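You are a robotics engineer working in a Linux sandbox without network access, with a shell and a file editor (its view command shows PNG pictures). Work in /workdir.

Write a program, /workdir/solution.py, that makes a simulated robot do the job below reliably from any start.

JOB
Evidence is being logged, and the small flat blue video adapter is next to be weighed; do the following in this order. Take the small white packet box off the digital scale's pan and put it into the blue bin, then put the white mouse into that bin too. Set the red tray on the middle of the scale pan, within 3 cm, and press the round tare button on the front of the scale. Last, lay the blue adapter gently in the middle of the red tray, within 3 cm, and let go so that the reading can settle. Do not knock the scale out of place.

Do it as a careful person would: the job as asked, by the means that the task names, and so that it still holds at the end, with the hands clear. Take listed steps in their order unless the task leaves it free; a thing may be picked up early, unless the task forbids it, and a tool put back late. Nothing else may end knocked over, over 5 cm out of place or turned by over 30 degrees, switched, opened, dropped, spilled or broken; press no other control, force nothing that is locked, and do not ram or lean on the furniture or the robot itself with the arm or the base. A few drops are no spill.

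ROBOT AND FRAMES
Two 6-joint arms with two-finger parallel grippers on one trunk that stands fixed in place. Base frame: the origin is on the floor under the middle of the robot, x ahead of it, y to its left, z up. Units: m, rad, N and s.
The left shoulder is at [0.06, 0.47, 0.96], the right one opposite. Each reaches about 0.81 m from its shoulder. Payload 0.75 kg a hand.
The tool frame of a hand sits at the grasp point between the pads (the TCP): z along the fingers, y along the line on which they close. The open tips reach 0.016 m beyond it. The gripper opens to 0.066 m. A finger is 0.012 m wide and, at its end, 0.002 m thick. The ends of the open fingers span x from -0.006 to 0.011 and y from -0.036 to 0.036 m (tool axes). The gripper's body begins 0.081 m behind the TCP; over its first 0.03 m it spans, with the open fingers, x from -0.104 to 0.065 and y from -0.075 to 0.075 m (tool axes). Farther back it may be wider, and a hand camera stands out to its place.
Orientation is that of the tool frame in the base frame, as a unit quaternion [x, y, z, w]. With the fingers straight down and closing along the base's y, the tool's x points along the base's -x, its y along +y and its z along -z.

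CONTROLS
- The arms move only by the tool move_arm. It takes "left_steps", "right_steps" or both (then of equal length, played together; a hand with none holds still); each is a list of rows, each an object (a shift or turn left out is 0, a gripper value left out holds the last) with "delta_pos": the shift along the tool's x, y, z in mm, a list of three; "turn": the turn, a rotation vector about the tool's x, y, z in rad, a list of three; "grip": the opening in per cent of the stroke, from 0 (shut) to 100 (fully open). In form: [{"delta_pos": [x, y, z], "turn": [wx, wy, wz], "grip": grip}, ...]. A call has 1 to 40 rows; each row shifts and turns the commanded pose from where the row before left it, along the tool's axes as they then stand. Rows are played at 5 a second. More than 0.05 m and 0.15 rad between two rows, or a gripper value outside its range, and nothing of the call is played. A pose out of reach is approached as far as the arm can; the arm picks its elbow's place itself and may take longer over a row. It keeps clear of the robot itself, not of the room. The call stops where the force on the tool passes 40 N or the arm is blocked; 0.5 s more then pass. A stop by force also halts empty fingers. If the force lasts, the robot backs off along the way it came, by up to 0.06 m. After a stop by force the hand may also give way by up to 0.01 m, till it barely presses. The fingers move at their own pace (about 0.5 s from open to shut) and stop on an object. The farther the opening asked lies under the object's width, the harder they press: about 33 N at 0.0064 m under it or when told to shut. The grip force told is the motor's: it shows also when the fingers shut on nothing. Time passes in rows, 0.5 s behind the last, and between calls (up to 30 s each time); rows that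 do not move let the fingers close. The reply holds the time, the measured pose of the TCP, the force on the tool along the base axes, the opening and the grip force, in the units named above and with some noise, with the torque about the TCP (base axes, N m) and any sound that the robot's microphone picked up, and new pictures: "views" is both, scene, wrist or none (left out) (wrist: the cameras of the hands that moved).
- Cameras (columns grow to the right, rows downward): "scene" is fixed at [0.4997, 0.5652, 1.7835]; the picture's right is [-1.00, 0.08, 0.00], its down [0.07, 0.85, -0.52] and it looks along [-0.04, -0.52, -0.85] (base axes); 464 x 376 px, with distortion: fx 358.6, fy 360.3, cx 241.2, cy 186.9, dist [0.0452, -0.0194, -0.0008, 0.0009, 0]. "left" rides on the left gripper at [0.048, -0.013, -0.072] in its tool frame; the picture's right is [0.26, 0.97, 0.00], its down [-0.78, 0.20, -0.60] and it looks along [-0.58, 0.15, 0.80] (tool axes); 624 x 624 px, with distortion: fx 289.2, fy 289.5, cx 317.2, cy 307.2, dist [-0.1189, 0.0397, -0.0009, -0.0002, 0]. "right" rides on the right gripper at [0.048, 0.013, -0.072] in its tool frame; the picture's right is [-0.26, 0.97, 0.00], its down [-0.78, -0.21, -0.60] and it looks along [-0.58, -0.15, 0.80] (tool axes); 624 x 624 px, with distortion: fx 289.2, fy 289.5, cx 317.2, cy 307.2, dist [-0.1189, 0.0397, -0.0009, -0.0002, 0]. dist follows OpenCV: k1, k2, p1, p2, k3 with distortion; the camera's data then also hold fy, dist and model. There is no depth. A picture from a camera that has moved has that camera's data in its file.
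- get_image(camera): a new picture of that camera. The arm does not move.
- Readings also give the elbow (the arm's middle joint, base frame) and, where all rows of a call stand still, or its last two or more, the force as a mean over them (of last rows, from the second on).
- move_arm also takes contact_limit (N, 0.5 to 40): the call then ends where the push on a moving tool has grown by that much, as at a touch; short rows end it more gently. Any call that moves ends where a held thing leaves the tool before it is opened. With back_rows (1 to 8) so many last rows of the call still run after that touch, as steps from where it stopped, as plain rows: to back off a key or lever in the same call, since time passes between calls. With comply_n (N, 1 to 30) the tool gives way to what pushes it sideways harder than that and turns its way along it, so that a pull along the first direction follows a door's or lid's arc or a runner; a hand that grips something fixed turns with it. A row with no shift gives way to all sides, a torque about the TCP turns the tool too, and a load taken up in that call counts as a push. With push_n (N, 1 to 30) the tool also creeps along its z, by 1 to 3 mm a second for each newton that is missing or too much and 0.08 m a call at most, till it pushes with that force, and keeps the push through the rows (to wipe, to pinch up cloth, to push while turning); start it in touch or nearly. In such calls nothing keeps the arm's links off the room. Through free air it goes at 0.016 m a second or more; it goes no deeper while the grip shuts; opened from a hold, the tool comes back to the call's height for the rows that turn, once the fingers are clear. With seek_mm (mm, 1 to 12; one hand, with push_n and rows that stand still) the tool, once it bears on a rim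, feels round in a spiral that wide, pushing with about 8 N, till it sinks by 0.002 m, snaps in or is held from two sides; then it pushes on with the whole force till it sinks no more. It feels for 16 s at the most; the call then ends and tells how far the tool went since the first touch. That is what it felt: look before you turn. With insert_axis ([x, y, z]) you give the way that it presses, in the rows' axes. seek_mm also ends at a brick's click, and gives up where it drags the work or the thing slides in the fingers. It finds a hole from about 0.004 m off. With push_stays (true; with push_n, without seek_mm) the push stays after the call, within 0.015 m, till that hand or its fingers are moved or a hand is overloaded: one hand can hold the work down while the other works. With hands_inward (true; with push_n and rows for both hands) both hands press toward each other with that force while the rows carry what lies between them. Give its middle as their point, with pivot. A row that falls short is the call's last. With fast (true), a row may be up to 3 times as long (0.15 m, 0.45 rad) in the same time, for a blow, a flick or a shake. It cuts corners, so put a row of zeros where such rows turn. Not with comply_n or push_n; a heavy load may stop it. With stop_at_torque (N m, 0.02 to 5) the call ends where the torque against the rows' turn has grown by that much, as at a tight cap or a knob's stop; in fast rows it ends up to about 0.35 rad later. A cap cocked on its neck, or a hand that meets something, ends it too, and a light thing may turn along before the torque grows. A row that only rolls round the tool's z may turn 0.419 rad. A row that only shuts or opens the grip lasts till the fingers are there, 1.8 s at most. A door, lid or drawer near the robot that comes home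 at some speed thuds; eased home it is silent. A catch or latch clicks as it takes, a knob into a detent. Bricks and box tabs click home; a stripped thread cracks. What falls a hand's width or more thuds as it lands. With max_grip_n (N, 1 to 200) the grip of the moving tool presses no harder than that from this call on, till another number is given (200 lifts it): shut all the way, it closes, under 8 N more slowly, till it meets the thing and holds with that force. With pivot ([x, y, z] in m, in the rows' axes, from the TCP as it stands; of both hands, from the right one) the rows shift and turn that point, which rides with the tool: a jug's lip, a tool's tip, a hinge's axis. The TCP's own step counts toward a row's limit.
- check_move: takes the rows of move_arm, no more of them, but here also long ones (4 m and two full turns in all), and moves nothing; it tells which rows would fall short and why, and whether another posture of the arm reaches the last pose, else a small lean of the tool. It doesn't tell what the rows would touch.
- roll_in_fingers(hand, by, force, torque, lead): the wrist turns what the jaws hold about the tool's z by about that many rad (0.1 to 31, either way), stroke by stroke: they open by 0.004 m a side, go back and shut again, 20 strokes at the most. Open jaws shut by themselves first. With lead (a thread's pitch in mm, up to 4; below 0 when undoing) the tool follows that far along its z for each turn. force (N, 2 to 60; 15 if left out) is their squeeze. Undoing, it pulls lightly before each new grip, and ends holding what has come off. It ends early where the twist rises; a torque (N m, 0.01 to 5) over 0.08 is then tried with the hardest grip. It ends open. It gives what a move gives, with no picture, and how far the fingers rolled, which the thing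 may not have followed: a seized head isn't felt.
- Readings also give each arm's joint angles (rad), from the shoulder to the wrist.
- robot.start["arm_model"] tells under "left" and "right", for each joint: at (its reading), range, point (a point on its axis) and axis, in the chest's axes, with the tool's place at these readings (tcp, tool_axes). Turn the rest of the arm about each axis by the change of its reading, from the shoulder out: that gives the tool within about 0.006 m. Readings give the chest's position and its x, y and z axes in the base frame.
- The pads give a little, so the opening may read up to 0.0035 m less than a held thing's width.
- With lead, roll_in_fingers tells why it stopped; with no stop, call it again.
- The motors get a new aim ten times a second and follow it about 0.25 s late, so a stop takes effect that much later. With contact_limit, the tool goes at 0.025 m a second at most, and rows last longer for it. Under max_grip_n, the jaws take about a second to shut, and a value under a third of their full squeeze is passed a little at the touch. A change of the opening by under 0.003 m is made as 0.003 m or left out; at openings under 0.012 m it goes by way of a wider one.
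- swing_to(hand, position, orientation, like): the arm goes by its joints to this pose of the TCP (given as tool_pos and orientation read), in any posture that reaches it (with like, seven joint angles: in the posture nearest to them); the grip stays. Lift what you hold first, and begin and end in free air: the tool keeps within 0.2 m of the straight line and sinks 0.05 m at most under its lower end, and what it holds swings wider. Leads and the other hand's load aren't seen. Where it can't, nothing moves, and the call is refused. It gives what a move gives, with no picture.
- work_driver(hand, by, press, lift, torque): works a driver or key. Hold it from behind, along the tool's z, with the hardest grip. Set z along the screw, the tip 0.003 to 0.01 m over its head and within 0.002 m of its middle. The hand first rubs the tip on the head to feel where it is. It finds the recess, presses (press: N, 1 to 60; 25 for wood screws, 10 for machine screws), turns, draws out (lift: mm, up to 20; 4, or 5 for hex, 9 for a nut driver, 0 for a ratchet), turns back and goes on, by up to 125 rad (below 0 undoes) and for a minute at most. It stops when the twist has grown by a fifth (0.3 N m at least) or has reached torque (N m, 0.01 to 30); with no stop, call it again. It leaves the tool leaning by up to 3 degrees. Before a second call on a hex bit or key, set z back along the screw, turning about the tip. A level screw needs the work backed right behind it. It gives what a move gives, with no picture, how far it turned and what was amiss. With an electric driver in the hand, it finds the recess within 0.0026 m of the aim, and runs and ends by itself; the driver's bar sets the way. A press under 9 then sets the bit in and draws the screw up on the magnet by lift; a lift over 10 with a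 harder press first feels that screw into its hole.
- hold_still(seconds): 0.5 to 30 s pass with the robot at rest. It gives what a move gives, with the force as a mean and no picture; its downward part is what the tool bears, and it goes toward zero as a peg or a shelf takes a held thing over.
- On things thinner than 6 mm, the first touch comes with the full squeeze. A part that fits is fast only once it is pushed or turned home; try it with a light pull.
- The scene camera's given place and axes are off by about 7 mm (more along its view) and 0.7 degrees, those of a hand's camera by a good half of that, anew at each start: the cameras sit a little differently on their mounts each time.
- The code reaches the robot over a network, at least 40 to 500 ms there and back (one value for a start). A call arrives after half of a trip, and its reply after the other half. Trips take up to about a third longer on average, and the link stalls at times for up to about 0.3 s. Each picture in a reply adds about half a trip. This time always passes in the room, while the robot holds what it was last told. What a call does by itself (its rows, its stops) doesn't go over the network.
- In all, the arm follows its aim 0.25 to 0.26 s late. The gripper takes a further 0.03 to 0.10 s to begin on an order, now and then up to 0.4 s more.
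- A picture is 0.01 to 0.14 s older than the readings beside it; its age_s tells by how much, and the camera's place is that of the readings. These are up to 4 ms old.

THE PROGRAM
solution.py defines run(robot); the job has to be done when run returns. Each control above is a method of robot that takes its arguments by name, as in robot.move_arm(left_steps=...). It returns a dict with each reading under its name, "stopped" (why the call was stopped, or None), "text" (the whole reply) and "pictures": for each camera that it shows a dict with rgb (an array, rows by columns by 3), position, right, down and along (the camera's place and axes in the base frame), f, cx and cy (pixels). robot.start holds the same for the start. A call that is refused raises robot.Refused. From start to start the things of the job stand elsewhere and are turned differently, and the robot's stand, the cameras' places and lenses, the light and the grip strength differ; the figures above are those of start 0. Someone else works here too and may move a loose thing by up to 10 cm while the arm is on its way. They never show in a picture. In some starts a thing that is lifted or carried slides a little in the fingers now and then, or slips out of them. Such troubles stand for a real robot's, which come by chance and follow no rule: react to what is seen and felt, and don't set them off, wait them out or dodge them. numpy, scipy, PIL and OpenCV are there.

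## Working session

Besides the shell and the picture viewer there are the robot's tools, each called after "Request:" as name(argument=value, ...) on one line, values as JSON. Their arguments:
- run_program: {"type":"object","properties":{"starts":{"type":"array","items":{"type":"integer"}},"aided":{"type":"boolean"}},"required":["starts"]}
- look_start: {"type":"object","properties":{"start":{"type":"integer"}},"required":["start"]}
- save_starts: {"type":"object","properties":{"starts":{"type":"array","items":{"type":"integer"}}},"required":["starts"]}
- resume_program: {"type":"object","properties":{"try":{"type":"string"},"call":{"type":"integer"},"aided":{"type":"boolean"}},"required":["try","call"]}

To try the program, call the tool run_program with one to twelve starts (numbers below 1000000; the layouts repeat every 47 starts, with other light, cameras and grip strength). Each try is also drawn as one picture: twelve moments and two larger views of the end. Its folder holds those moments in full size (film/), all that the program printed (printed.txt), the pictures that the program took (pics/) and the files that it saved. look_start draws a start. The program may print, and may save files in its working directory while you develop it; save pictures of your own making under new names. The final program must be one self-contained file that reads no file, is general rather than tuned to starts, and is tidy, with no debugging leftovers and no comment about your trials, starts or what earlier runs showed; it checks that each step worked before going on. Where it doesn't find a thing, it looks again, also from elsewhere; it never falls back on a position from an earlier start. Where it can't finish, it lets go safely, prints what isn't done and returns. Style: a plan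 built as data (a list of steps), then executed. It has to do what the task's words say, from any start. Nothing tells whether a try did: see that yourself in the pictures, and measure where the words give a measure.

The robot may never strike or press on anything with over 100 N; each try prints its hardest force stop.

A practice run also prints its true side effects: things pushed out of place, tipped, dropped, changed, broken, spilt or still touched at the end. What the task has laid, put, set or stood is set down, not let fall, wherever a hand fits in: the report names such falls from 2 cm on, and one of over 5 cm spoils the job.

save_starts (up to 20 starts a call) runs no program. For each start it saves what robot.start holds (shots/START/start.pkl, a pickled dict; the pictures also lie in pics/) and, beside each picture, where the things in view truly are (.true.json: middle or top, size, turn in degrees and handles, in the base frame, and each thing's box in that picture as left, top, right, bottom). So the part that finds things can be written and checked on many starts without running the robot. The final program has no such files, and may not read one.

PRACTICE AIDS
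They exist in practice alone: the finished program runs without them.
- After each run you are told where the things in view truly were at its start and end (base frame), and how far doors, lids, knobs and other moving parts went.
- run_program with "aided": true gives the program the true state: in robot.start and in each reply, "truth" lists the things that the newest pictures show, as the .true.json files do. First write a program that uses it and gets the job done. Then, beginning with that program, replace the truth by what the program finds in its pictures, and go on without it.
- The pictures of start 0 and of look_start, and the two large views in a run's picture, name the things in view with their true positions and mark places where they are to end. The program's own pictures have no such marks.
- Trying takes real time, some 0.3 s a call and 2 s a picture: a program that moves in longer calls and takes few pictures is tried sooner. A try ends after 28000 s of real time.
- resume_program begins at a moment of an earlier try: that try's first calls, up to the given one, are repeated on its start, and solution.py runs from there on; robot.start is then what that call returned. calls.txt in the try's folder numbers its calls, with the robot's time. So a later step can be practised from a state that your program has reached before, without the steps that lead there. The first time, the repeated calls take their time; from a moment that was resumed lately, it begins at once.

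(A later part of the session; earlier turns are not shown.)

View /tmp/m.png

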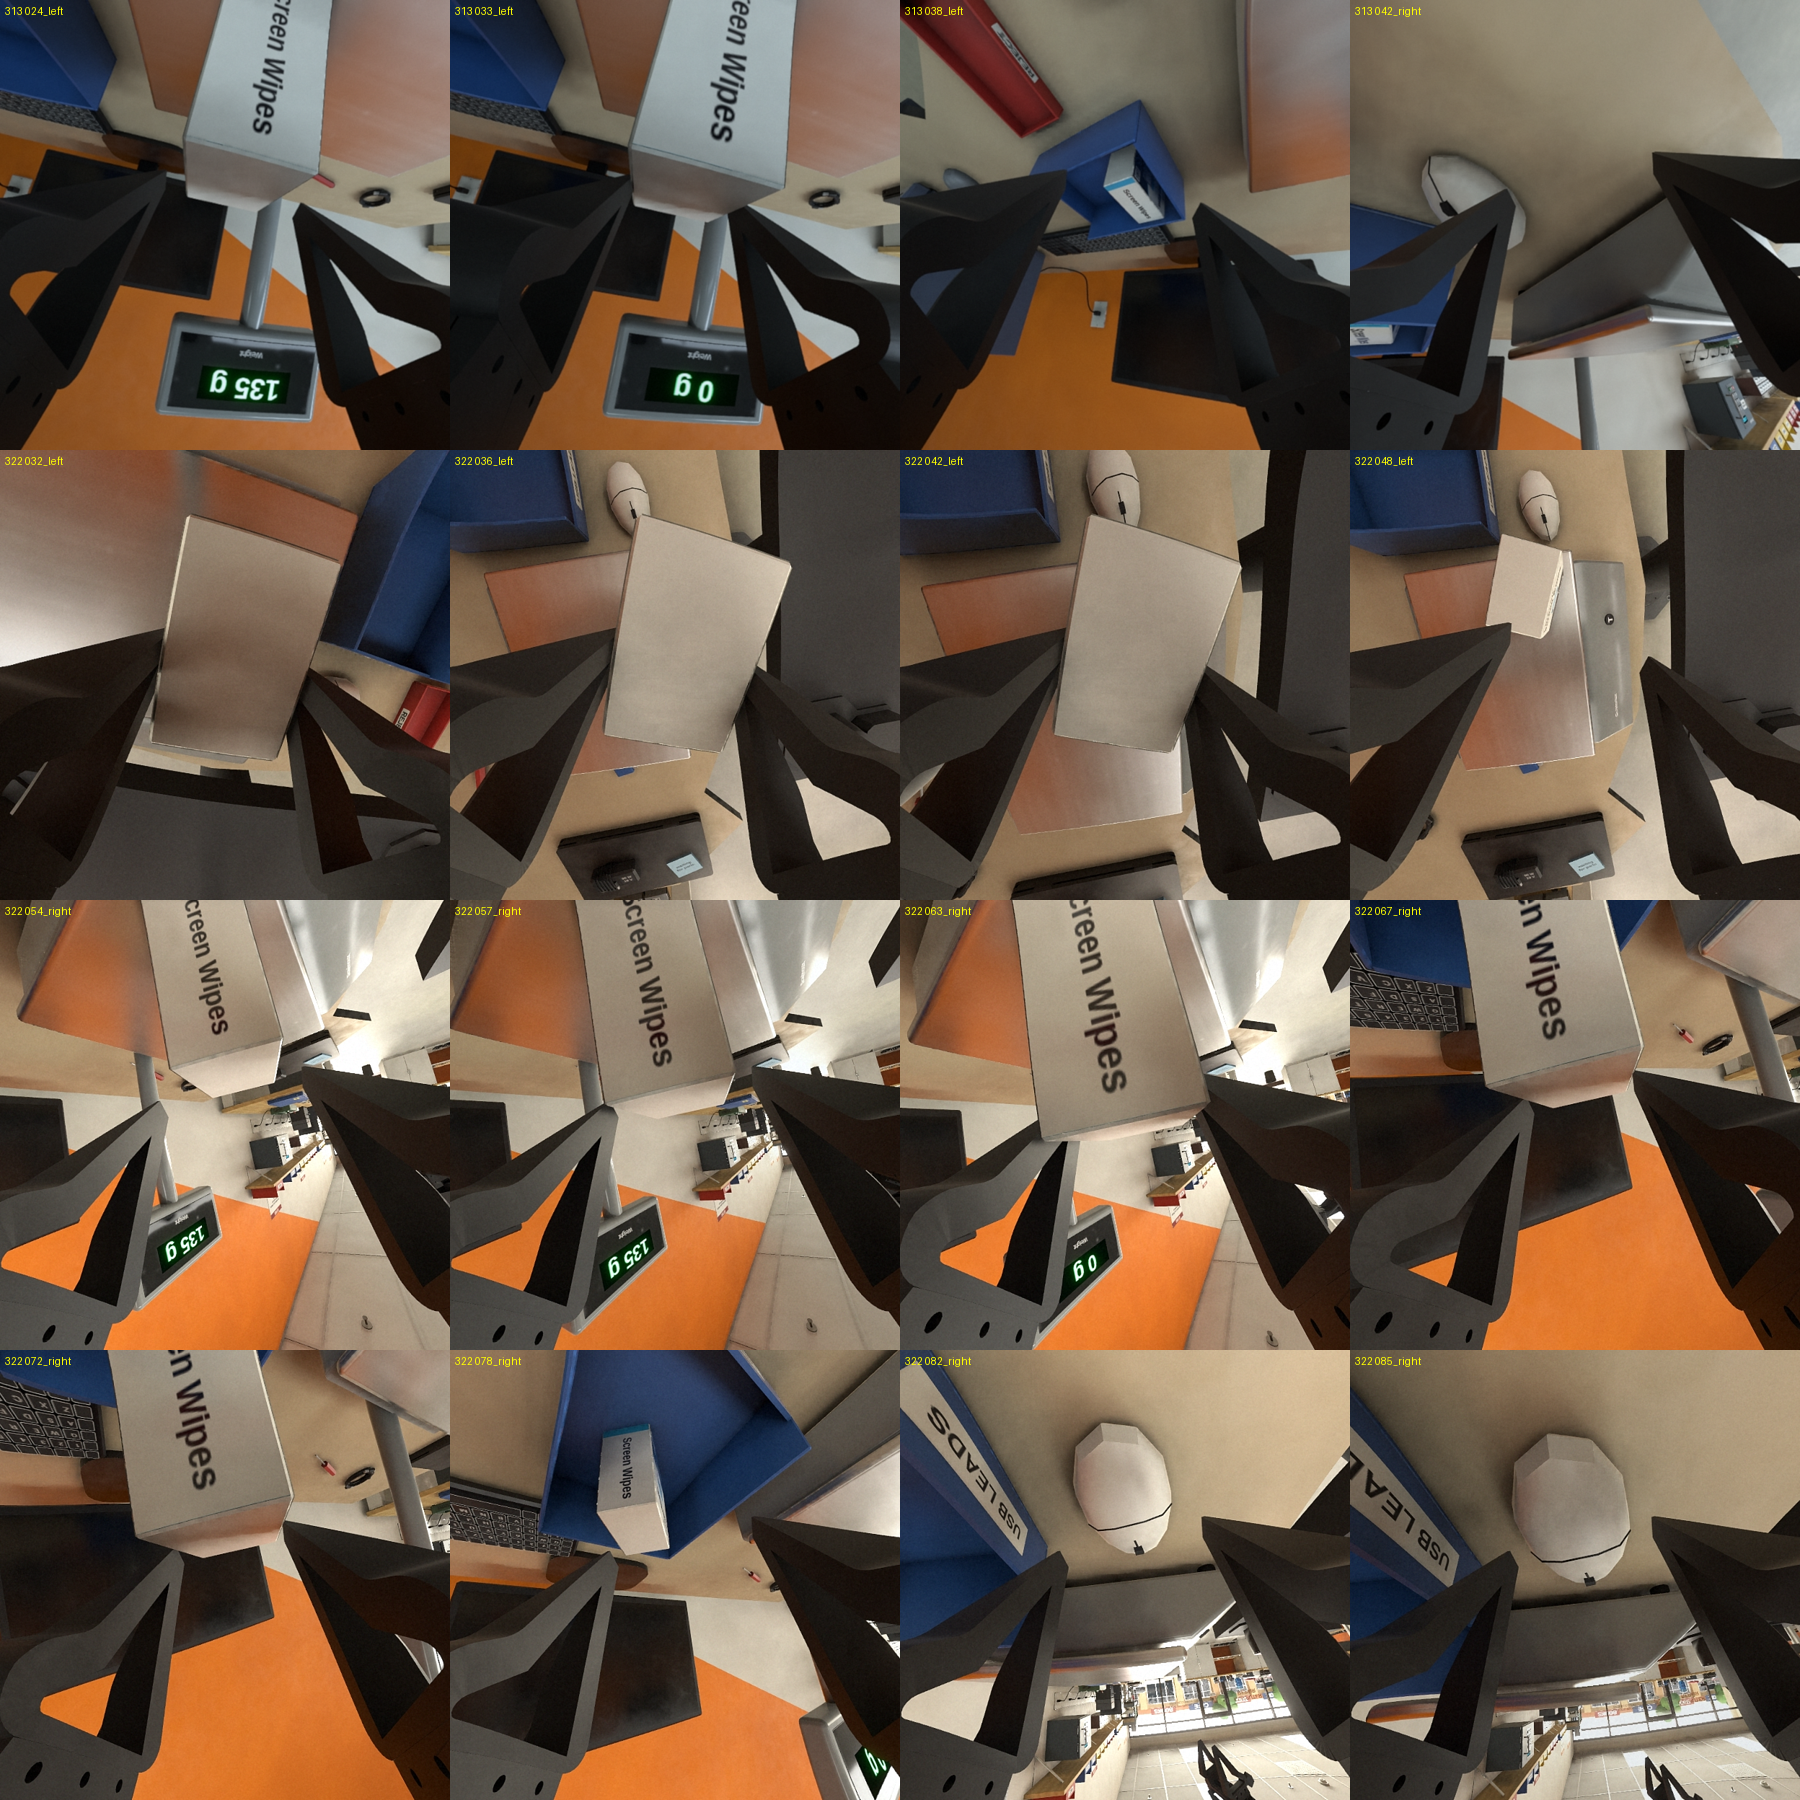

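```bash
cd /workdir; wc -l solution.py dev/src/*.py; cat dev/src/j_steps.py
```

```text
  1728 solution.py
   150 dev/src/a_geometry.py
    69 dev/src/b_things.py
   103 dev/src/c_arms.py
   131 dev/src/d_pictures.py
   222 dev/src/e_estimate.py
   105 dev/src/f_search.py
   228 dev/src/g_planning.py
   212 dev/src/h_motion.py
   215 dev/src/i_cell.py
   293 dev/src/j_steps.py
  3456 total


# ---------------------------------------------------------------- the steps

def follows(old, new):
    """The motion on the level that takes one pose of a thing to another."""
    return nudge(old, gap(old, new) * (1, 1, 0, 0, 0, 1)) @ inv(old)


def set_down(cell, arm, goal, way):
    """Lower the load till it stands, let go and draw back."""
    name = arm.load
    arm.follow(within_reach(arm.side, line(arm.tool, shift(goal, -0.006 * UP), SLOW / 2), UTMOST), touching=True)
    pose = cell.estimate.pose(name)
    arm.grip(arm.handling.release)
    spot = middle(name, pose)
    spot[2] = cell.estimate.ground(name, spot[None])[0]
    cell.estimate.put(name, resting(name, levelled(pose), spot), RESTING / 2)
    arm.withdraw(way, LOWERING)


class Survey:
    """Look over the desk with each hand's camera; the scene camera then ties what it found to the rest."""
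    name = None

    def __str__(self):
        return "look over the desk"

    def holds(self, cell):
        return cell.surveyed

    def carry_out(self, cell):
        for side in SHOULDERS:
            cell.park(side)
        cell.look("scene", cell.unknown("scale", "box"))
        cell.look("right", cell.unknown("scale", "bin", "tray", "mouse"))
        cell.look("scene")
        cell.look("left", cell.unknown("scale", "adapter"))
        cell.look("scene")
        if missed := cell.unknown("bin", "tray", "mouse"):  # the camera's place is known better by now
            cell.look("right", missed)
        cell.doubt(*{"bin", "mouse"} & set(cell.standing()))
        cell.surveyed = True


class Find:
    """Take a close look at each thing that is missing or in doubt."""
    name = None

    def __str__(self):
        return "find the things"

    def missing(self, cell):
        """What lay in the tray when it was lifted is looked for once the tray stands again."""
        unknown = [] if cell.estimate.holders.get("tray") else cell.unknown(*SHAPES)
        return [name for name in SHAPES if name in cell.sought or name in unknown]

    def holds(self, cell):
        return not self.missing(cell)

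    def carry_out(self, cell):
        cell.find(self.missing(cell)[0])


@dataclass
class Move:
    """Set a thing on the surface of another: anywhere on it, or on its middle."""
    name: str
    owner: str
    centred: bool = False
    room_for: str = None  # a thing that is to be put beside it next

    def __str__(self):
        return f"put the {self.name} {'on' if self.owner == 'scale' else 'into'} the {self.owner}"

    def holds(self, cell):
        poses = cell.standing()
        if self.name not in poses or self.owner not in poses:
            return False
        height, half = SURFACES[self.owner]
        local = inv(poses[self.owner]) @ poses[self.name]
        offset = middle(self.name, local)[:2]
        lowest = apply(local, SHAPES[self.name].corners)[:, 2].min()
        over = length(offset) < 0.02 if self.centred else (np.abs(offset) < half).all()
        return over and abs(lowest - height) < 0.005

    def poses(self, cell):
        return {**cell.standing(), self.name: cell.estimate.pose(self.name)}

    def choose(self, cell, arm=None):
        """The best course: straight to the goal, or by way of the pan, where a hand takes the thing anew."""
        def distance(side, name):
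            return length((poses[name][:3, 3] - SHOULDERS[side])[:2])

        poses = self.poses(cell)
        sides = sorted(SHOULDERS, key=lambda side: distance(side, self.owner))
        putters = [side for side in sides if distance(side, self.owner) < 0.82]
        if arm:
            begun = cell.courses[self.name].transfers[0]
            firsts = [replace(begun, owner=self.owner, centred=self.centred, hold=arm.hold)]
        else:
            firsts = [Transfer(side, self.name, self.owner, self.centred, style) for side in sides
                      for style in range(len(HANDLINGS[self.name])) if distance(side, self.name) < 0.76]
        detour = 15 if self.name in cell.courses else 8
        options = [(10 * first.style, [first]) for first in firsts if first.side in putters]
        options += [(10 * first.style + detour, [replace(first, owner="scale", centred=False),
                                                 Transfer(putter, self.name, self.owner, self.centred)])
                    for first in firsts for putter in putters if arm or first.style or first.side != putter]
        after = [Transfer(sides[0], self.room_for, self.owner, False)] if self.room_for else []
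        best, least = None, 300
        for handicap, transfers in options:
            if least > handicap + 5 * len(transfers + after):
                course = best_course(transfers + after, poses)
                if course.cost + handicap < least:
                    best, least = course, course.cost + handicap
        if best is None:
            cell.doubt(*{self.name, self.owner} & set(cell.standing()) - {"scale"})
            raise Setback(f"no hand gets the {self.name} there")
        return best

    def revise(self, cell, arm):
        """The course for the thing as it now sits in the fingers."""
        old = cell.courses[self.name]
        transfers = [replace(old.transfers[0], hold=arm.hold), *old.transfers[1:]]
        course = best_course(transfers, self.poses(cell), old.choices)
        return course if course.cost < old.cost + 15 else self.choose(cell, arm)

    def pick(self, cell, course):
        """Close in on the thing, aiming anew by each picture, then grip it and lift it."""
        name, arm, handling = self.name, cell.use(course.transfers[0].side), course.transfers[0].handling
        planned = cell.estimate.pose(name)

        def aim(distance):
            pose = cell.estimate.pose(name)
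            grasp = follows(planned, pose) @ course.grasp
            if not near(pose, planned, 0.025, 15 * DEGREE) or overreach(arm.side, grasp) > UTMOST:
                raise Setback(f"the {name} is not where it was")
            return backed_off(arm.side, grasp, course.grasp_way, distance)

        arm.travel(aim(HOVER), handling.approach)
        cell.confirm(name, arm.side)
        arm.go(aim(HOVER), tolerance=0.005)
        arm.go(aim(0.035), tolerance=0.004)
        cell.confirm(name, arm.side, unseen=True)
        arm.go(aim(0.028), tolerance=0.002)
        arm.go(aim(0.0), SLOW, tolerance=0.0025)
        arm.grip(0.0, max_grip_n=handling.force)
        if not max(handling.width - 0.007, 0.0004) < arm.opening < handling.width + 0.005:
            arm.grip(handling.approach)
            arm.withdraw(UP, HOVER)
            cell.doubt(name)
            raise Setback(f"the fingers missed the {name}")
        cell.take(name, arm.side, course)
        arm.withdraw(course.grasp_way, 0.035)
        cell.look(arm.side)

    def place(self, cell, arm):
        """Carry the thing over its place, aim anew by what the cameras show, and set it down."""
        def aim(distance):
            pose = cell.estimate.pose(owner)
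            if not near(pose, planned, 0.015, 8 * DEGREE):
                raise Setback(f"the {owner} is not where it was")
            if not near(arm.hold, hold, 0.015, 12 * DEGREE):
                raise Setback(f"the {self.name} has slid in the fingers")
            goal = follows(planned, pose) @ course.target @ inv(arm.hold)
            return backed_off(arm.side, goal, course.target_way, distance)

        course, hold = self.revise(cell, arm), arm.hold
        owner = course.transfers[0].owner
        planned = cell.estimate.pose(owner)
        arm.travel(aim(LOWERING))
        cell.confirm(owner, arm.side, "scene", unseen=True)
        arm.go(aim(LOWERING), tolerance=0.005)
        arm.go(aim(0.06), tolerance=0.006)
        arm.go(aim(0.02), tolerance=0.004)
        cell.confirm(owner, arm.side, unseen=True)
        arm.go(aim(0.012), tolerance=0.003)
        set_down(cell, arm, aim(0.0), course.target_way)
        cell.confirm(self.name, arm.side)

    def carry_out(self, cell):
        if not cell.estimate.holders[self.name]:
            self.pick(cell, self.choose(cell))
        self.place(cell, cell.use(cell.estimate.holders[self.name]))


class Tare:
    """Press the tare button with the shut fingertips, ever harder, till it clicks."""
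    name = None

    def __str__(self):
        return "press the tare button"

    def holds(self, cell):
        return cell.tared

    def carry_out(self, cell):
        def aim(distance):
            return cell.estimate.pose("scale") @ BUTTON @ frame((distance + TIP) * UP, DOWN)

        arm = cell.use(min(SHOULDERS, key=lambda side: length(aim(0)[:3, 3] - SHOULDERS[side])))
        arm.travel(aim(0.06), FULL_OPENING)
        cell.confirm("scale", arm.side, unseen=True)
        arm.go(aim(0.025), tolerance=0.004)
        cell.look(arm.side)
        arm.grip(0.0, max_grip_n=20)
        arm.go(aim(0.008), SLOW)
        depth = 0.001
        for _ in range(7):
            heard = "click" in arm.follow(line(aim(depth), aim(depth - 0.004), SLOW / 2), touching=True)["text"]
            depth -= 0.004
            if heard:
                cell.tared = True
                arm.follow(line(aim(depth), aim(depth - 0.004), SLOW / 2), touching=True)
                break
        arm.withdraw(-aim(0)[:3, 2], 0.06)
        if not cell.tared:
            raise Setback("the button did not click")


class StandBack:
    """Take the hands away and look at everything once more."""
    name = None

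    def __str__(self):
        return "take the hands away"

    def holds(self, cell):
        return all(map(cell.parked, SHOULDERS))

    def carry_out(self, cell):
        for side in SHOULDERS:
            cell.park(side)
        verdicts = cell.look("scene")
        cell.doubt(*(name for name in ("tray", "adapter") if not verdicts.get(name, True)))


PLAN = [
    Survey(),
    Find(),
    Move("box", "bin", room_for="mouse"),
    Move("mouse", "bin"),
    Move("tray", "scale", centred=True),
    Tare(),
    Move("adapter", "tray", centred=True),
    StandBack(),
]
MOST_SETBACKS, MOST_ROUNDS = 7, 60


def open_steps(cell):
    """The steps that do not hold, in their order, but after the looking first the one whose thing is in a hand."""
    steps = [step for step in PLAN if not step.holds(cell)]
    holders = cell.estimate.holders
    return sorted(steps, key=lambda step: not (isinstance(step, (Survey, Find)) or holders.get(step.name)))


def put_back(cell, arm):
    """Take a load back to where it was picked up."""
    if arm.load:
        course = cell.courses[arm.load]
        arm.travel(backed_off(arm.side, course.grasp, course.grasp_way, HOVER))


def let_go(cell, arm):
    """Set a load down on what lies under it."""
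    if arm.load:
        corners = apply(cell.estimate.pose(arm.load), SHAPES[arm.load].corners)
        height = (corners[:, 2] - cell.estimate.ground(arm.load, corners)).min()
        set_down(cell, arm, shift(arm.tool, -height * UP), UP)


def park(cell, arm):
    cell.park(arm.side)


def run(robot):
    cell, setbacks = Cell(robot), Counter()
    for _ in range(MOST_ROUNDS):
        steps = open_steps(cell)
        if not steps:
            return
        if setbacks[str(steps[0])] >= MOST_SETBACKS:
            break
        try:
            steps[0].carry_out(cell)
        except (Setback, robot.Refused) as setback:
            setbacks[str(steps[0])] += 1
            print(f"{steps[0]}: {setback}")
    for arm, action in itertools.product(cell.arms.values(), (put_back, put_back, let_go, park, park)):
        with contextlib.suppress(Setback, robot.Refused):
            action(cell, arm)
    print("not done:", "; ".join(map(str, open_steps(cell))))
```

```bash
cd /workdir; cat dev/src/b_things.py dev/src/g_planning.py
```

```text
# ---------------------------------------------------------------- the things of the job
# Each thing has its origin on the surface under it; the scale's lies under the middle of its pan.

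DESK_TOP = 0.84
PAN_HALF, PAN_TOP = np.array([0.113, 0.159]), 0.105
BIN_HALF, BIN_HEIGHT, BIN_FRONT, BIN_FLOOR, BIN_WALL = np.array([0.085, 0.105]), 0.09, 0.0495, 0.004, 0.004
TRAY_HALF, TRAY_HEIGHT, TRAY_FLOOR, TRAY_WALL = np.array([0.08, 0.04]), 0.025, 0.006, 0.004
BUTTON = frame([-0.164, -0.06, 0.066], about(1, -np.arcsin(0.51)))


def open_box(half, height, floor, wall, front_height):
    (a, b), c = half, half - wall
    return [block((-a, -c[0]), (-b, b), (0, height)), block((c[0], a), (-b, b), (0, height)),
            block((-c[0], c[0]), (c[1], b), (0, height)), block((-c[0], c[0]), (-b, -c[1]), (0, front_height)),
            block((-c[0], c[0]), (-c[1], c[1]), (0, floor))]


def scale_parts():
    profile = [(-0.201, 0.011), (-0.201, 0.04), (-0.118, 0.088), (0.13, 0.088), (0.13, 0.011)]
    return [np.array([(x, y, z) for x, z in profile for y in (-0.1475, 0.1475)]),
            block((-0.1, 0.05), (-0.08, 0.08), (0, 0.011)),
            block((-PAN_HALF[0], PAN_HALF[0]), (-PAN_HALF[1], PAN_HALF[1]), (PAN_TOP - 0.006, PAN_TOP - 0.001)),
            np.vstack([ring(0.0125, 12) + (0.144, 0, z) for z in (0.05, 0.322)]),
            block((0.13, 0.158), (-0.0895, 0.0895), (0.3215, 0.422)),
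            apply(BUTTON, np.vstack([ring(0.01, 12) + z * UP for z in (-0.003, 0.001)]))]


def mouse_dome():
    points = [(0.0307 * np.sin(a) * u * (1 - 0.075 * np.cos(a)), 0.0528 * np.cos(a) - 0.0007,
               max(0.0, 0.0074 + 0.029 * np.sin(a) * v))
              for a in np.linspace(0, np.pi, 11) for u, v, _ in ring(1, 14)]
    return np.unique(np.round(points, 6), axis=0)


def adapter_body():
    return np.vstack([block((-a, a), (-b, b), heights) for a, b, heights in (
        (0.02, 0.017, (0.003, 0.013)), (0.017, 0.02, (0.003, 0.013)), (0.017, 0.017, (0, 0.016)))])


SHAPES = {
    "scale": Shape(plain_parts=scale_parts(), step=0.008),
    "bin": Shape(open_box(BIN_HALF, BIN_HEIGHT, BIN_FLOOR, BIN_WALL, BIN_FRONT), "blue", step=0.007),
    "tray": Shape(open_box(TRAY_HALF, TRAY_HEIGHT, TRAY_FLOOR, TRAY_WALL, TRAY_HEIGHT), "red"),
    "box": Shape(plain_parts=[block((-0.0375, 0.0375), (-0.025, 0.025), (0, 0.11))]),
    "mouse": Shape([mouse_dome()], "white", step=0.005),
    "adapter": Shape([adapter_body()], "blue", [block((-0.011, 0.011), (-0.032, -0.02), (0.005, 0.011))], 0.003),
}

# What things can be set on: its height over the owner's origin and its half size.
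SURFACES = {"scale": (PAN_TOP, PAN_HALF), "bin": (BIN_FLOOR, BIN_HALF - BIN_WALL),
            "tray": (TRAY_FLOOR, TRAY_HALF - TRAY_WALL)}

# The ways a thing can rest, if more than upright, and the turns to try when looking for it.
RESTS = {"box": [np.eye(3), about(1, np.pi / 2), about(0, np.pi / 2)]}
TURNS = {"scale": 0.7, "tray": np.pi / 2, "box": np.pi / 2}


def resting(name, rotation, spot):
    """The pose of a thing so turned that has its middle over the spot and its lowest point level with it."""
    shape = SHAPES[name]
    offset = rotation @ shape.middle
    offset[..., 2] = (rotation[..., 2, :] @ shape.corners.T).min(-1)
    return frame(spot - offset, rotation)


def middle(name, pose):
    return pose[..., :3, :3] @ SHAPES[name].middle + pose[..., :3, 3]


# ---------------------------------------------------------------- choosing grasps and places

@dataclass(frozen=True)
class Handling:
    """How a thing may be held and set down."""
    pinches: tuple  # each: the point between the pads, the axis they close on, the play along the thing
    width: float
    approach: float  # the opening for taking it
    release: float  # the opening for letting go
    tip_depths: tuple  # how far under the thing's top the fingertips may go
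    force: float
    lean: float  # the tilt at setting down that begins to matter


TRAY_PINCHES = (*(((0, side * 0.038, 0.015), 1, 0.055) for side in (-1, 1)),
                *(((side * 0.078, 0, 0.015), 0, 0.012) for side in (-1, 1)))
HANDLINGS = {  # the first is preferred
    "box": [Handling((((0, 0, 0.055), 1, 0.02),), 0.05, 0.066, 0.062, (0.03, 0.05), 14, 5 * DEGREE)],
    "mouse": [Handling((((0, -0.003, 0.01), 0, 0.003),), 0.061, 0.066, 0.066, (0.035, 0.0355), 25, 10 * DEGREE)],
    "tray": [Handling(TRAY_PINCHES, 0.004, 0.032, 0.028, (0.0155, 0.016), 25, 3 * DEGREE)],
    "adapter": [Handling((((0, 0, 0.008), 0, 0.004),), 0.04, 0.066, 0.052, (0.013, 0.0135), 15, 4 * DEGREE),
                Handling((((0, -0.006, 0.008), 1, 0.002),), 0.052, 0.066, 0.062, (0.013, 0.0135), 15, 4 * DEGREE)],
}
STRAIGHT, HOVER, LOWERING = 0.04, 0.065, 0.11  # distances from a grasp or a place


def excess(values, limit, scale):
    return (np.maximum(values - limit, 0) / scale) ** 2


@functools.cache
def thing_balls(name):
    """Points spread evenly over the thing's edges, as balls of no size."""
    points = np.vstack([SHAPES[name].corners, SHAPES[name].points])
    chosen, apart = [], length(points - SHAPES[name].middle)
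    for _ in range(44):
        chosen.append(points[apart.argmax()])
        apart = np.minimum(apart, length(points - chosen[-1]))
    return np.c_[chosen, np.zeros(len(chosen))]


@functools.cache
def bin_rim():
    (a, b), high, low = BIN_HALF - BIN_WALL / 2, BIN_HEIGHT, BIN_FRONT
    corners = [(-a, -b, high), (-a, b, high), (a, b, high), (a, -b, high), (a, -b, low), (-a, -b, low)]
    return np.vstack([np.linspace(start, end, 9) for start, end in itertools.pairwise(corners)])


def crowding(places, balls, obstacles, margin, floor=0.0):
    """The cost of balls that ride on the places and come near the obstacles; the floor itself may be touched."""
    points = apply(places, balls[:, :3])
    points[..., 2] = np.maximum(points[..., 2], np.asarray(floor)[..., None] + balls[:, 3] + margin)
    room = points[..., 2] - DESK_TOP
    for name, pose in obstacles.items():
        room = np.minimum(room, SHAPES[name].distance(pose, points, margin + balls[:, 3].max()))
    room = (room - balls[:, 3]).min(-1)
    return excess(-room, -margin, margin / 2) + excess(-room, -0.004, 0.0006)


def awkwardness(side, tool):
    """The cost of a posture near the end of the arm's reach or of a joint's range."""
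    joints, reach = joints_of(side, tool), overreach(side, tool)
    return (excess(reach, -0.025, 0.015) + excess(reach, 0, 0.001) + excess(-reach, 0.33, 0.02)
            + excess(np.abs(joints[..., 3]), 1.2, 0.3) + excess(np.abs(joints[..., 4] - 1.25), 0.8, 0.05)
            + excess(np.abs(joints[..., 5]), 2.75, 0.04) + (joints[..., 5] / 4) ** 2)


def backed_off(side, tool, way, distance):
    """The pose drawn back along the way: straight at first, then so that the arm stretches no further."""
    stretch = overreach(side, shift(tool, way * min(distance, STRAIGHT)))
    return within_reach(side, shift(tool, way * distance), np.clip(stretch, EASY, UTMOST))


@dataclass
class Transfer:
    """One hand taking a thing to a surface. Its free choices are numbers from -1 to 1."""
    side: str
    name: str
    owner: str
    centred: bool
    style: int = 0
    hold: np.ndarray = None  # the thing's pose in the tool frame, once it is held
    CHOICES = 14

    @property
    def handling(self):
        return HANDLINGS[self.name][self.style]

    def take(self, choices, poses):
        """The grasp, the way back from it and its cost."""
        pinch, flip, tilt, slide, depth, back, bank = choices.T[:7]
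        handling, pose = self.handling, poses[self.name]
        index = np.minimum((pinch + 1) / 2 * len(handling.pinches), len(handling.pinches) - 1).astype(int)
        point, axis, play = (np.array(column)[index] for column in zip(*handling.pinches))
        closing = (pose[..., :3, :3] @ np.eye(3)[axis][..., None])[..., 0]
        heading = np.arctan2(closing[:, 1], closing[:, 0]) + np.where(flip > 0, 0.5, -0.5) * np.pi
        tilt, bank = (20 + 50 * tilt) * DEGREE, 1.5 * handling.lean * bank
        rotation = turn(bank[:, None] * about(2, heading)[..., 0]) @ pointing(heading, tilt)
        heights = apply(pose, SHAPES[self.name].corners)[..., 2]
        spot = apply(pose, point[:, None])[:, 0] + (slide * play)[:, None] * about(2, heading)[..., 0]
        spot -= 0.008 * rotation[..., 2]
        spot[:, 2] = (heights.max(-1) - np.interp(depth, (-1, 1), handling.tip_depths)
                      + 0.005 * np.abs(np.sin(tilt)) + TIP * np.cos(tilt)
                      + np.abs(np.sin(bank)) * handling.approach / 2)
        tool = frame(spot, rotation)
        way = unit(UP * (1 - back[:, None]) - rotation[..., 2] * (1 + back[:, None]))
        cost = (tilt / 0.7) ** 2 + slide ** 2 + 0.2 * (1 - depth) + 0.2 * (1 - back) + 2.0 * (index > 1)
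        cost += (3 * bank / handling.lean) ** 2 + excess(np.abs(closing[:, 2]), 0.3, 0.01)
        cost += self.passage(tool, way, (0, 0.03, HOVER), handling.approach, poses, heights.min(-1))
        return tool, way, cost

    def passage(self, tool, way, distances, opening, poses, floor, hold=None):
        """The cost of the hand, and of what it holds, on the last stretch to a pose."""
        balls = hand_balls(opening)
        fingers, body = balls[:-len(BODY_BALLS)], balls[-len(BODY_BALLS):]
        others = {name: pose for name, pose in poses.items() if name != self.name}
        stretch = np.maximum(*(overreach(self.side, shift(tool, way * distance)) for distance in (0, STRAIGHT)))
        cost = awkwardness(self.side, tool) + excess(stretch, -0.008, 0.004) + excess(stretch, 0.002, 0.002)
        worst = 0
        for distance in distances:
            place = backed_off(self.side, tool, way, distance)
            here = crowding(place, body, poses, 0.016) + crowding(place, fingers, others, 0.009, floor)
            if self.name in SURFACES:  # one finger reaches into it
                here += crowding(place, fingers, {self.name: poses[self.name]}, 0.011, floor + SURFACES[self.name][0])
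            if hold is not None:
                here += crowding(place @ hold, thing_balls(self.name), others, 0.012, floor)
            if hold is not None and self.owner == "bin":  # a thin wall could pass between the balls
                room = SHAPES[self.name].distance(place @ hold, apply(poses["bin"], bin_rim()), 0.004).min(-1)
                here += excess(-room, -0.004, 0.0006)
            worst = np.maximum(worst, here)
        return cost + worst

    def put(self, choices, poses, hold):
        """The thing's pose at letting go, the way back from there and the cost; poses gets its pose at rest."""
        x, y, yaw, pitch, roll, drop, back = choices.T[7:]
        handling, shape = self.handling, SHAPES[self.name]
        height, half = SURFACES[self.owner]
        surface = poses[self.owner] @ frame(height * UP)
        offset = np.c_[x, y] * (0.016 if self.centred else half)
        spot = apply(surface, np.c_[offset, 0 * x][:, None])[:, 0]
        level = about(2, yaw * 1.1 * np.pi) @ rest_of(poses[self.name])
        lean, drop = 3 * handling.lean * np.c_[pitch, roll, 0 * x], 0.014 * np.maximum(drop, 0)
        pose = resting(self.name, turn(lean) @ level, spot + drop[:, None] * UP)
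        poses[self.name] = resting(self.name, level, spot)
        tool = pose @ inv(hold)
        way = unit(UP * (1 - back[:, None]) - tool[:, :3, 2] * (1 + back[:, None]))
        spare = (half - np.abs(apply(inv(surface) @ pose, shape.corners)[..., :2]).max(1)).min(1)
        tips = apply(tool, hand_balls(handling.release)[:, :3])[..., 2].min(1) - 0.0025 - spot[:, 2]
        cost = (length(lean) / handling.lean) ** 2 + (drop / 0.005) ** 2 + excess(-tips, 0, 0.001) + 0.1 * (1 + back)
        cost += excess(-spare, -0.012, 0.005) + excess(-spare, -0.005, 0.0006)
        cost += self.centred * (length(offset) / 0.006) ** 2
        cost += self.passage(tool, way, (0, 0.035, 0.065, 0.088, LOWERING), handling.release, poses, spot[:, 2], hold)
        return pose, way, cost


def rest_of(pose):
    """The rotation that rests a thing on the side that is lowest now."""
    upward = pose.reshape(-1, 4, 4)[0, 2, :3]
    axis = np.eye(3)[np.abs(upward).argmax()] * np.sign(upward[np.abs(upward).argmax()])
    return about(0, np.pi) if axis[2] < 0 else turn(np.cross(axis, UP) * np.pi / 2)


def levelled(pose):
    """The rotation that a thing comes to when it is let go on a surface."""
    rest = rest_of(pose)
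    yaw = pose[:3, :3] @ rest.T
    return about(2, np.arctan2(yaw[1, 0] - yaw[0, 1], yaw[0, 0] + yaw[1, 1])) @ rest


@dataclass
class Course:
    """Transfers with the choices made for them, and for the first one the grasp and the pose at letting go."""
    transfers: list
    choices: np.ndarray
    cost: float
    grasp: np.ndarray
    grasp_way: np.ndarray
    target: np.ndarray
    target_way: np.ndarray


def play_through(transfers, choices, poses):
    """The cost of each row of choices for transfers done one after the other, and the poses of the first."""
    poses, total, first = dict(poses), 0, None
    for transfer, own in zip(transfers, np.split(choices, len(transfers), axis=1)):
        grasp, grasp_way, cost, hold = np.zeros((len(own), 4, 4)), np.zeros((len(own), 3)), 0, transfer.hold
        if hold is None:
            grasp, grasp_way, cost = transfer.take(own, poses)
            hold = inv(grasp) @ poses[transfer.name]
        if transfer.name != transfers[0].name:
            cost = np.minimum(cost, 10 + np.log1p(cost))  # a later thing can be handed over on the pan
        target, target_way, put_cost = transfer.put(own, poses, hold)
        total = total + cost + put_cost
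        first = first or (grasp, grasp_way, target, target_way)
    return total, first


def climb(transfers, poses, start=None):
    """Good choices for the transfers: random ones are varied and mixed, and ever fewer of the best are kept."""
    size, rounds = Transfer.CHOICES, 14 * len(transfers) + 8
    choices = RANDOM.uniform(-1, 1, (2000, size * len(transfers)))
    choices *= np.tile([1, 1, 1, 1, 1, 1, 0.3, 0.6, 0.6, 1, 0.4, 0.4, 0.5, 1], len(transfers))
    if start is not None:
        choices[0] = start
    costs = play_through(transfers, choices, poses)[0]
    for count, step in zip(np.geomspace(80, 3, rounds).astype(int), np.geomspace(0.5, 0.04, rounds)):
        order = np.argsort(costs)[:count]
        choices, costs = choices[order], costs[order]
        shape = (count, 400 // count, choices.shape[1])
        change = RANDOM.normal(size=shape) * step * RANDOM.lognormal(0, 0.8, shape[:2] + (1,))
        tries = np.clip(choices[:, None] + change * (RANDOM.random(shape) < 3.5 / shape[2]), -1, 1)
        mixed = RANDOM.random(shape[:2] + (len(transfers),)) < 0.1 * (len(transfers) > 1)
        tries = np.where(mixed.repeat(size, -1), choices[RANDOM.integers(count, size=shape[:2])], tries)
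        tried = play_through(transfers, tries.reshape(-1, shape[2]), poses)[0].reshape(shape[:2])
        better = tried.min(1) < costs
        choices[better], costs[better] = tries[np.arange(count), tried.argmin(1)][better], tried.min(1)[better]
    best = choices[costs.argmin()]
    return Course(transfers, best, costs.min(), *(part[0] for part in play_through(transfers, best[None], poses)[1]))


def best_course(transfers, poses, start=None):
    """The course of least cost; the search is repeated where the room is tight but not hopelessly so."""
    courses = [climb(transfers, poses, start)]
    while len(courses) < 3 and 6 * len(transfers) < min(course.cost for course in courses) < 300:
        courses.append(climb(transfers, poses))
    return min(courses, key=lambda course: course.cost)
```

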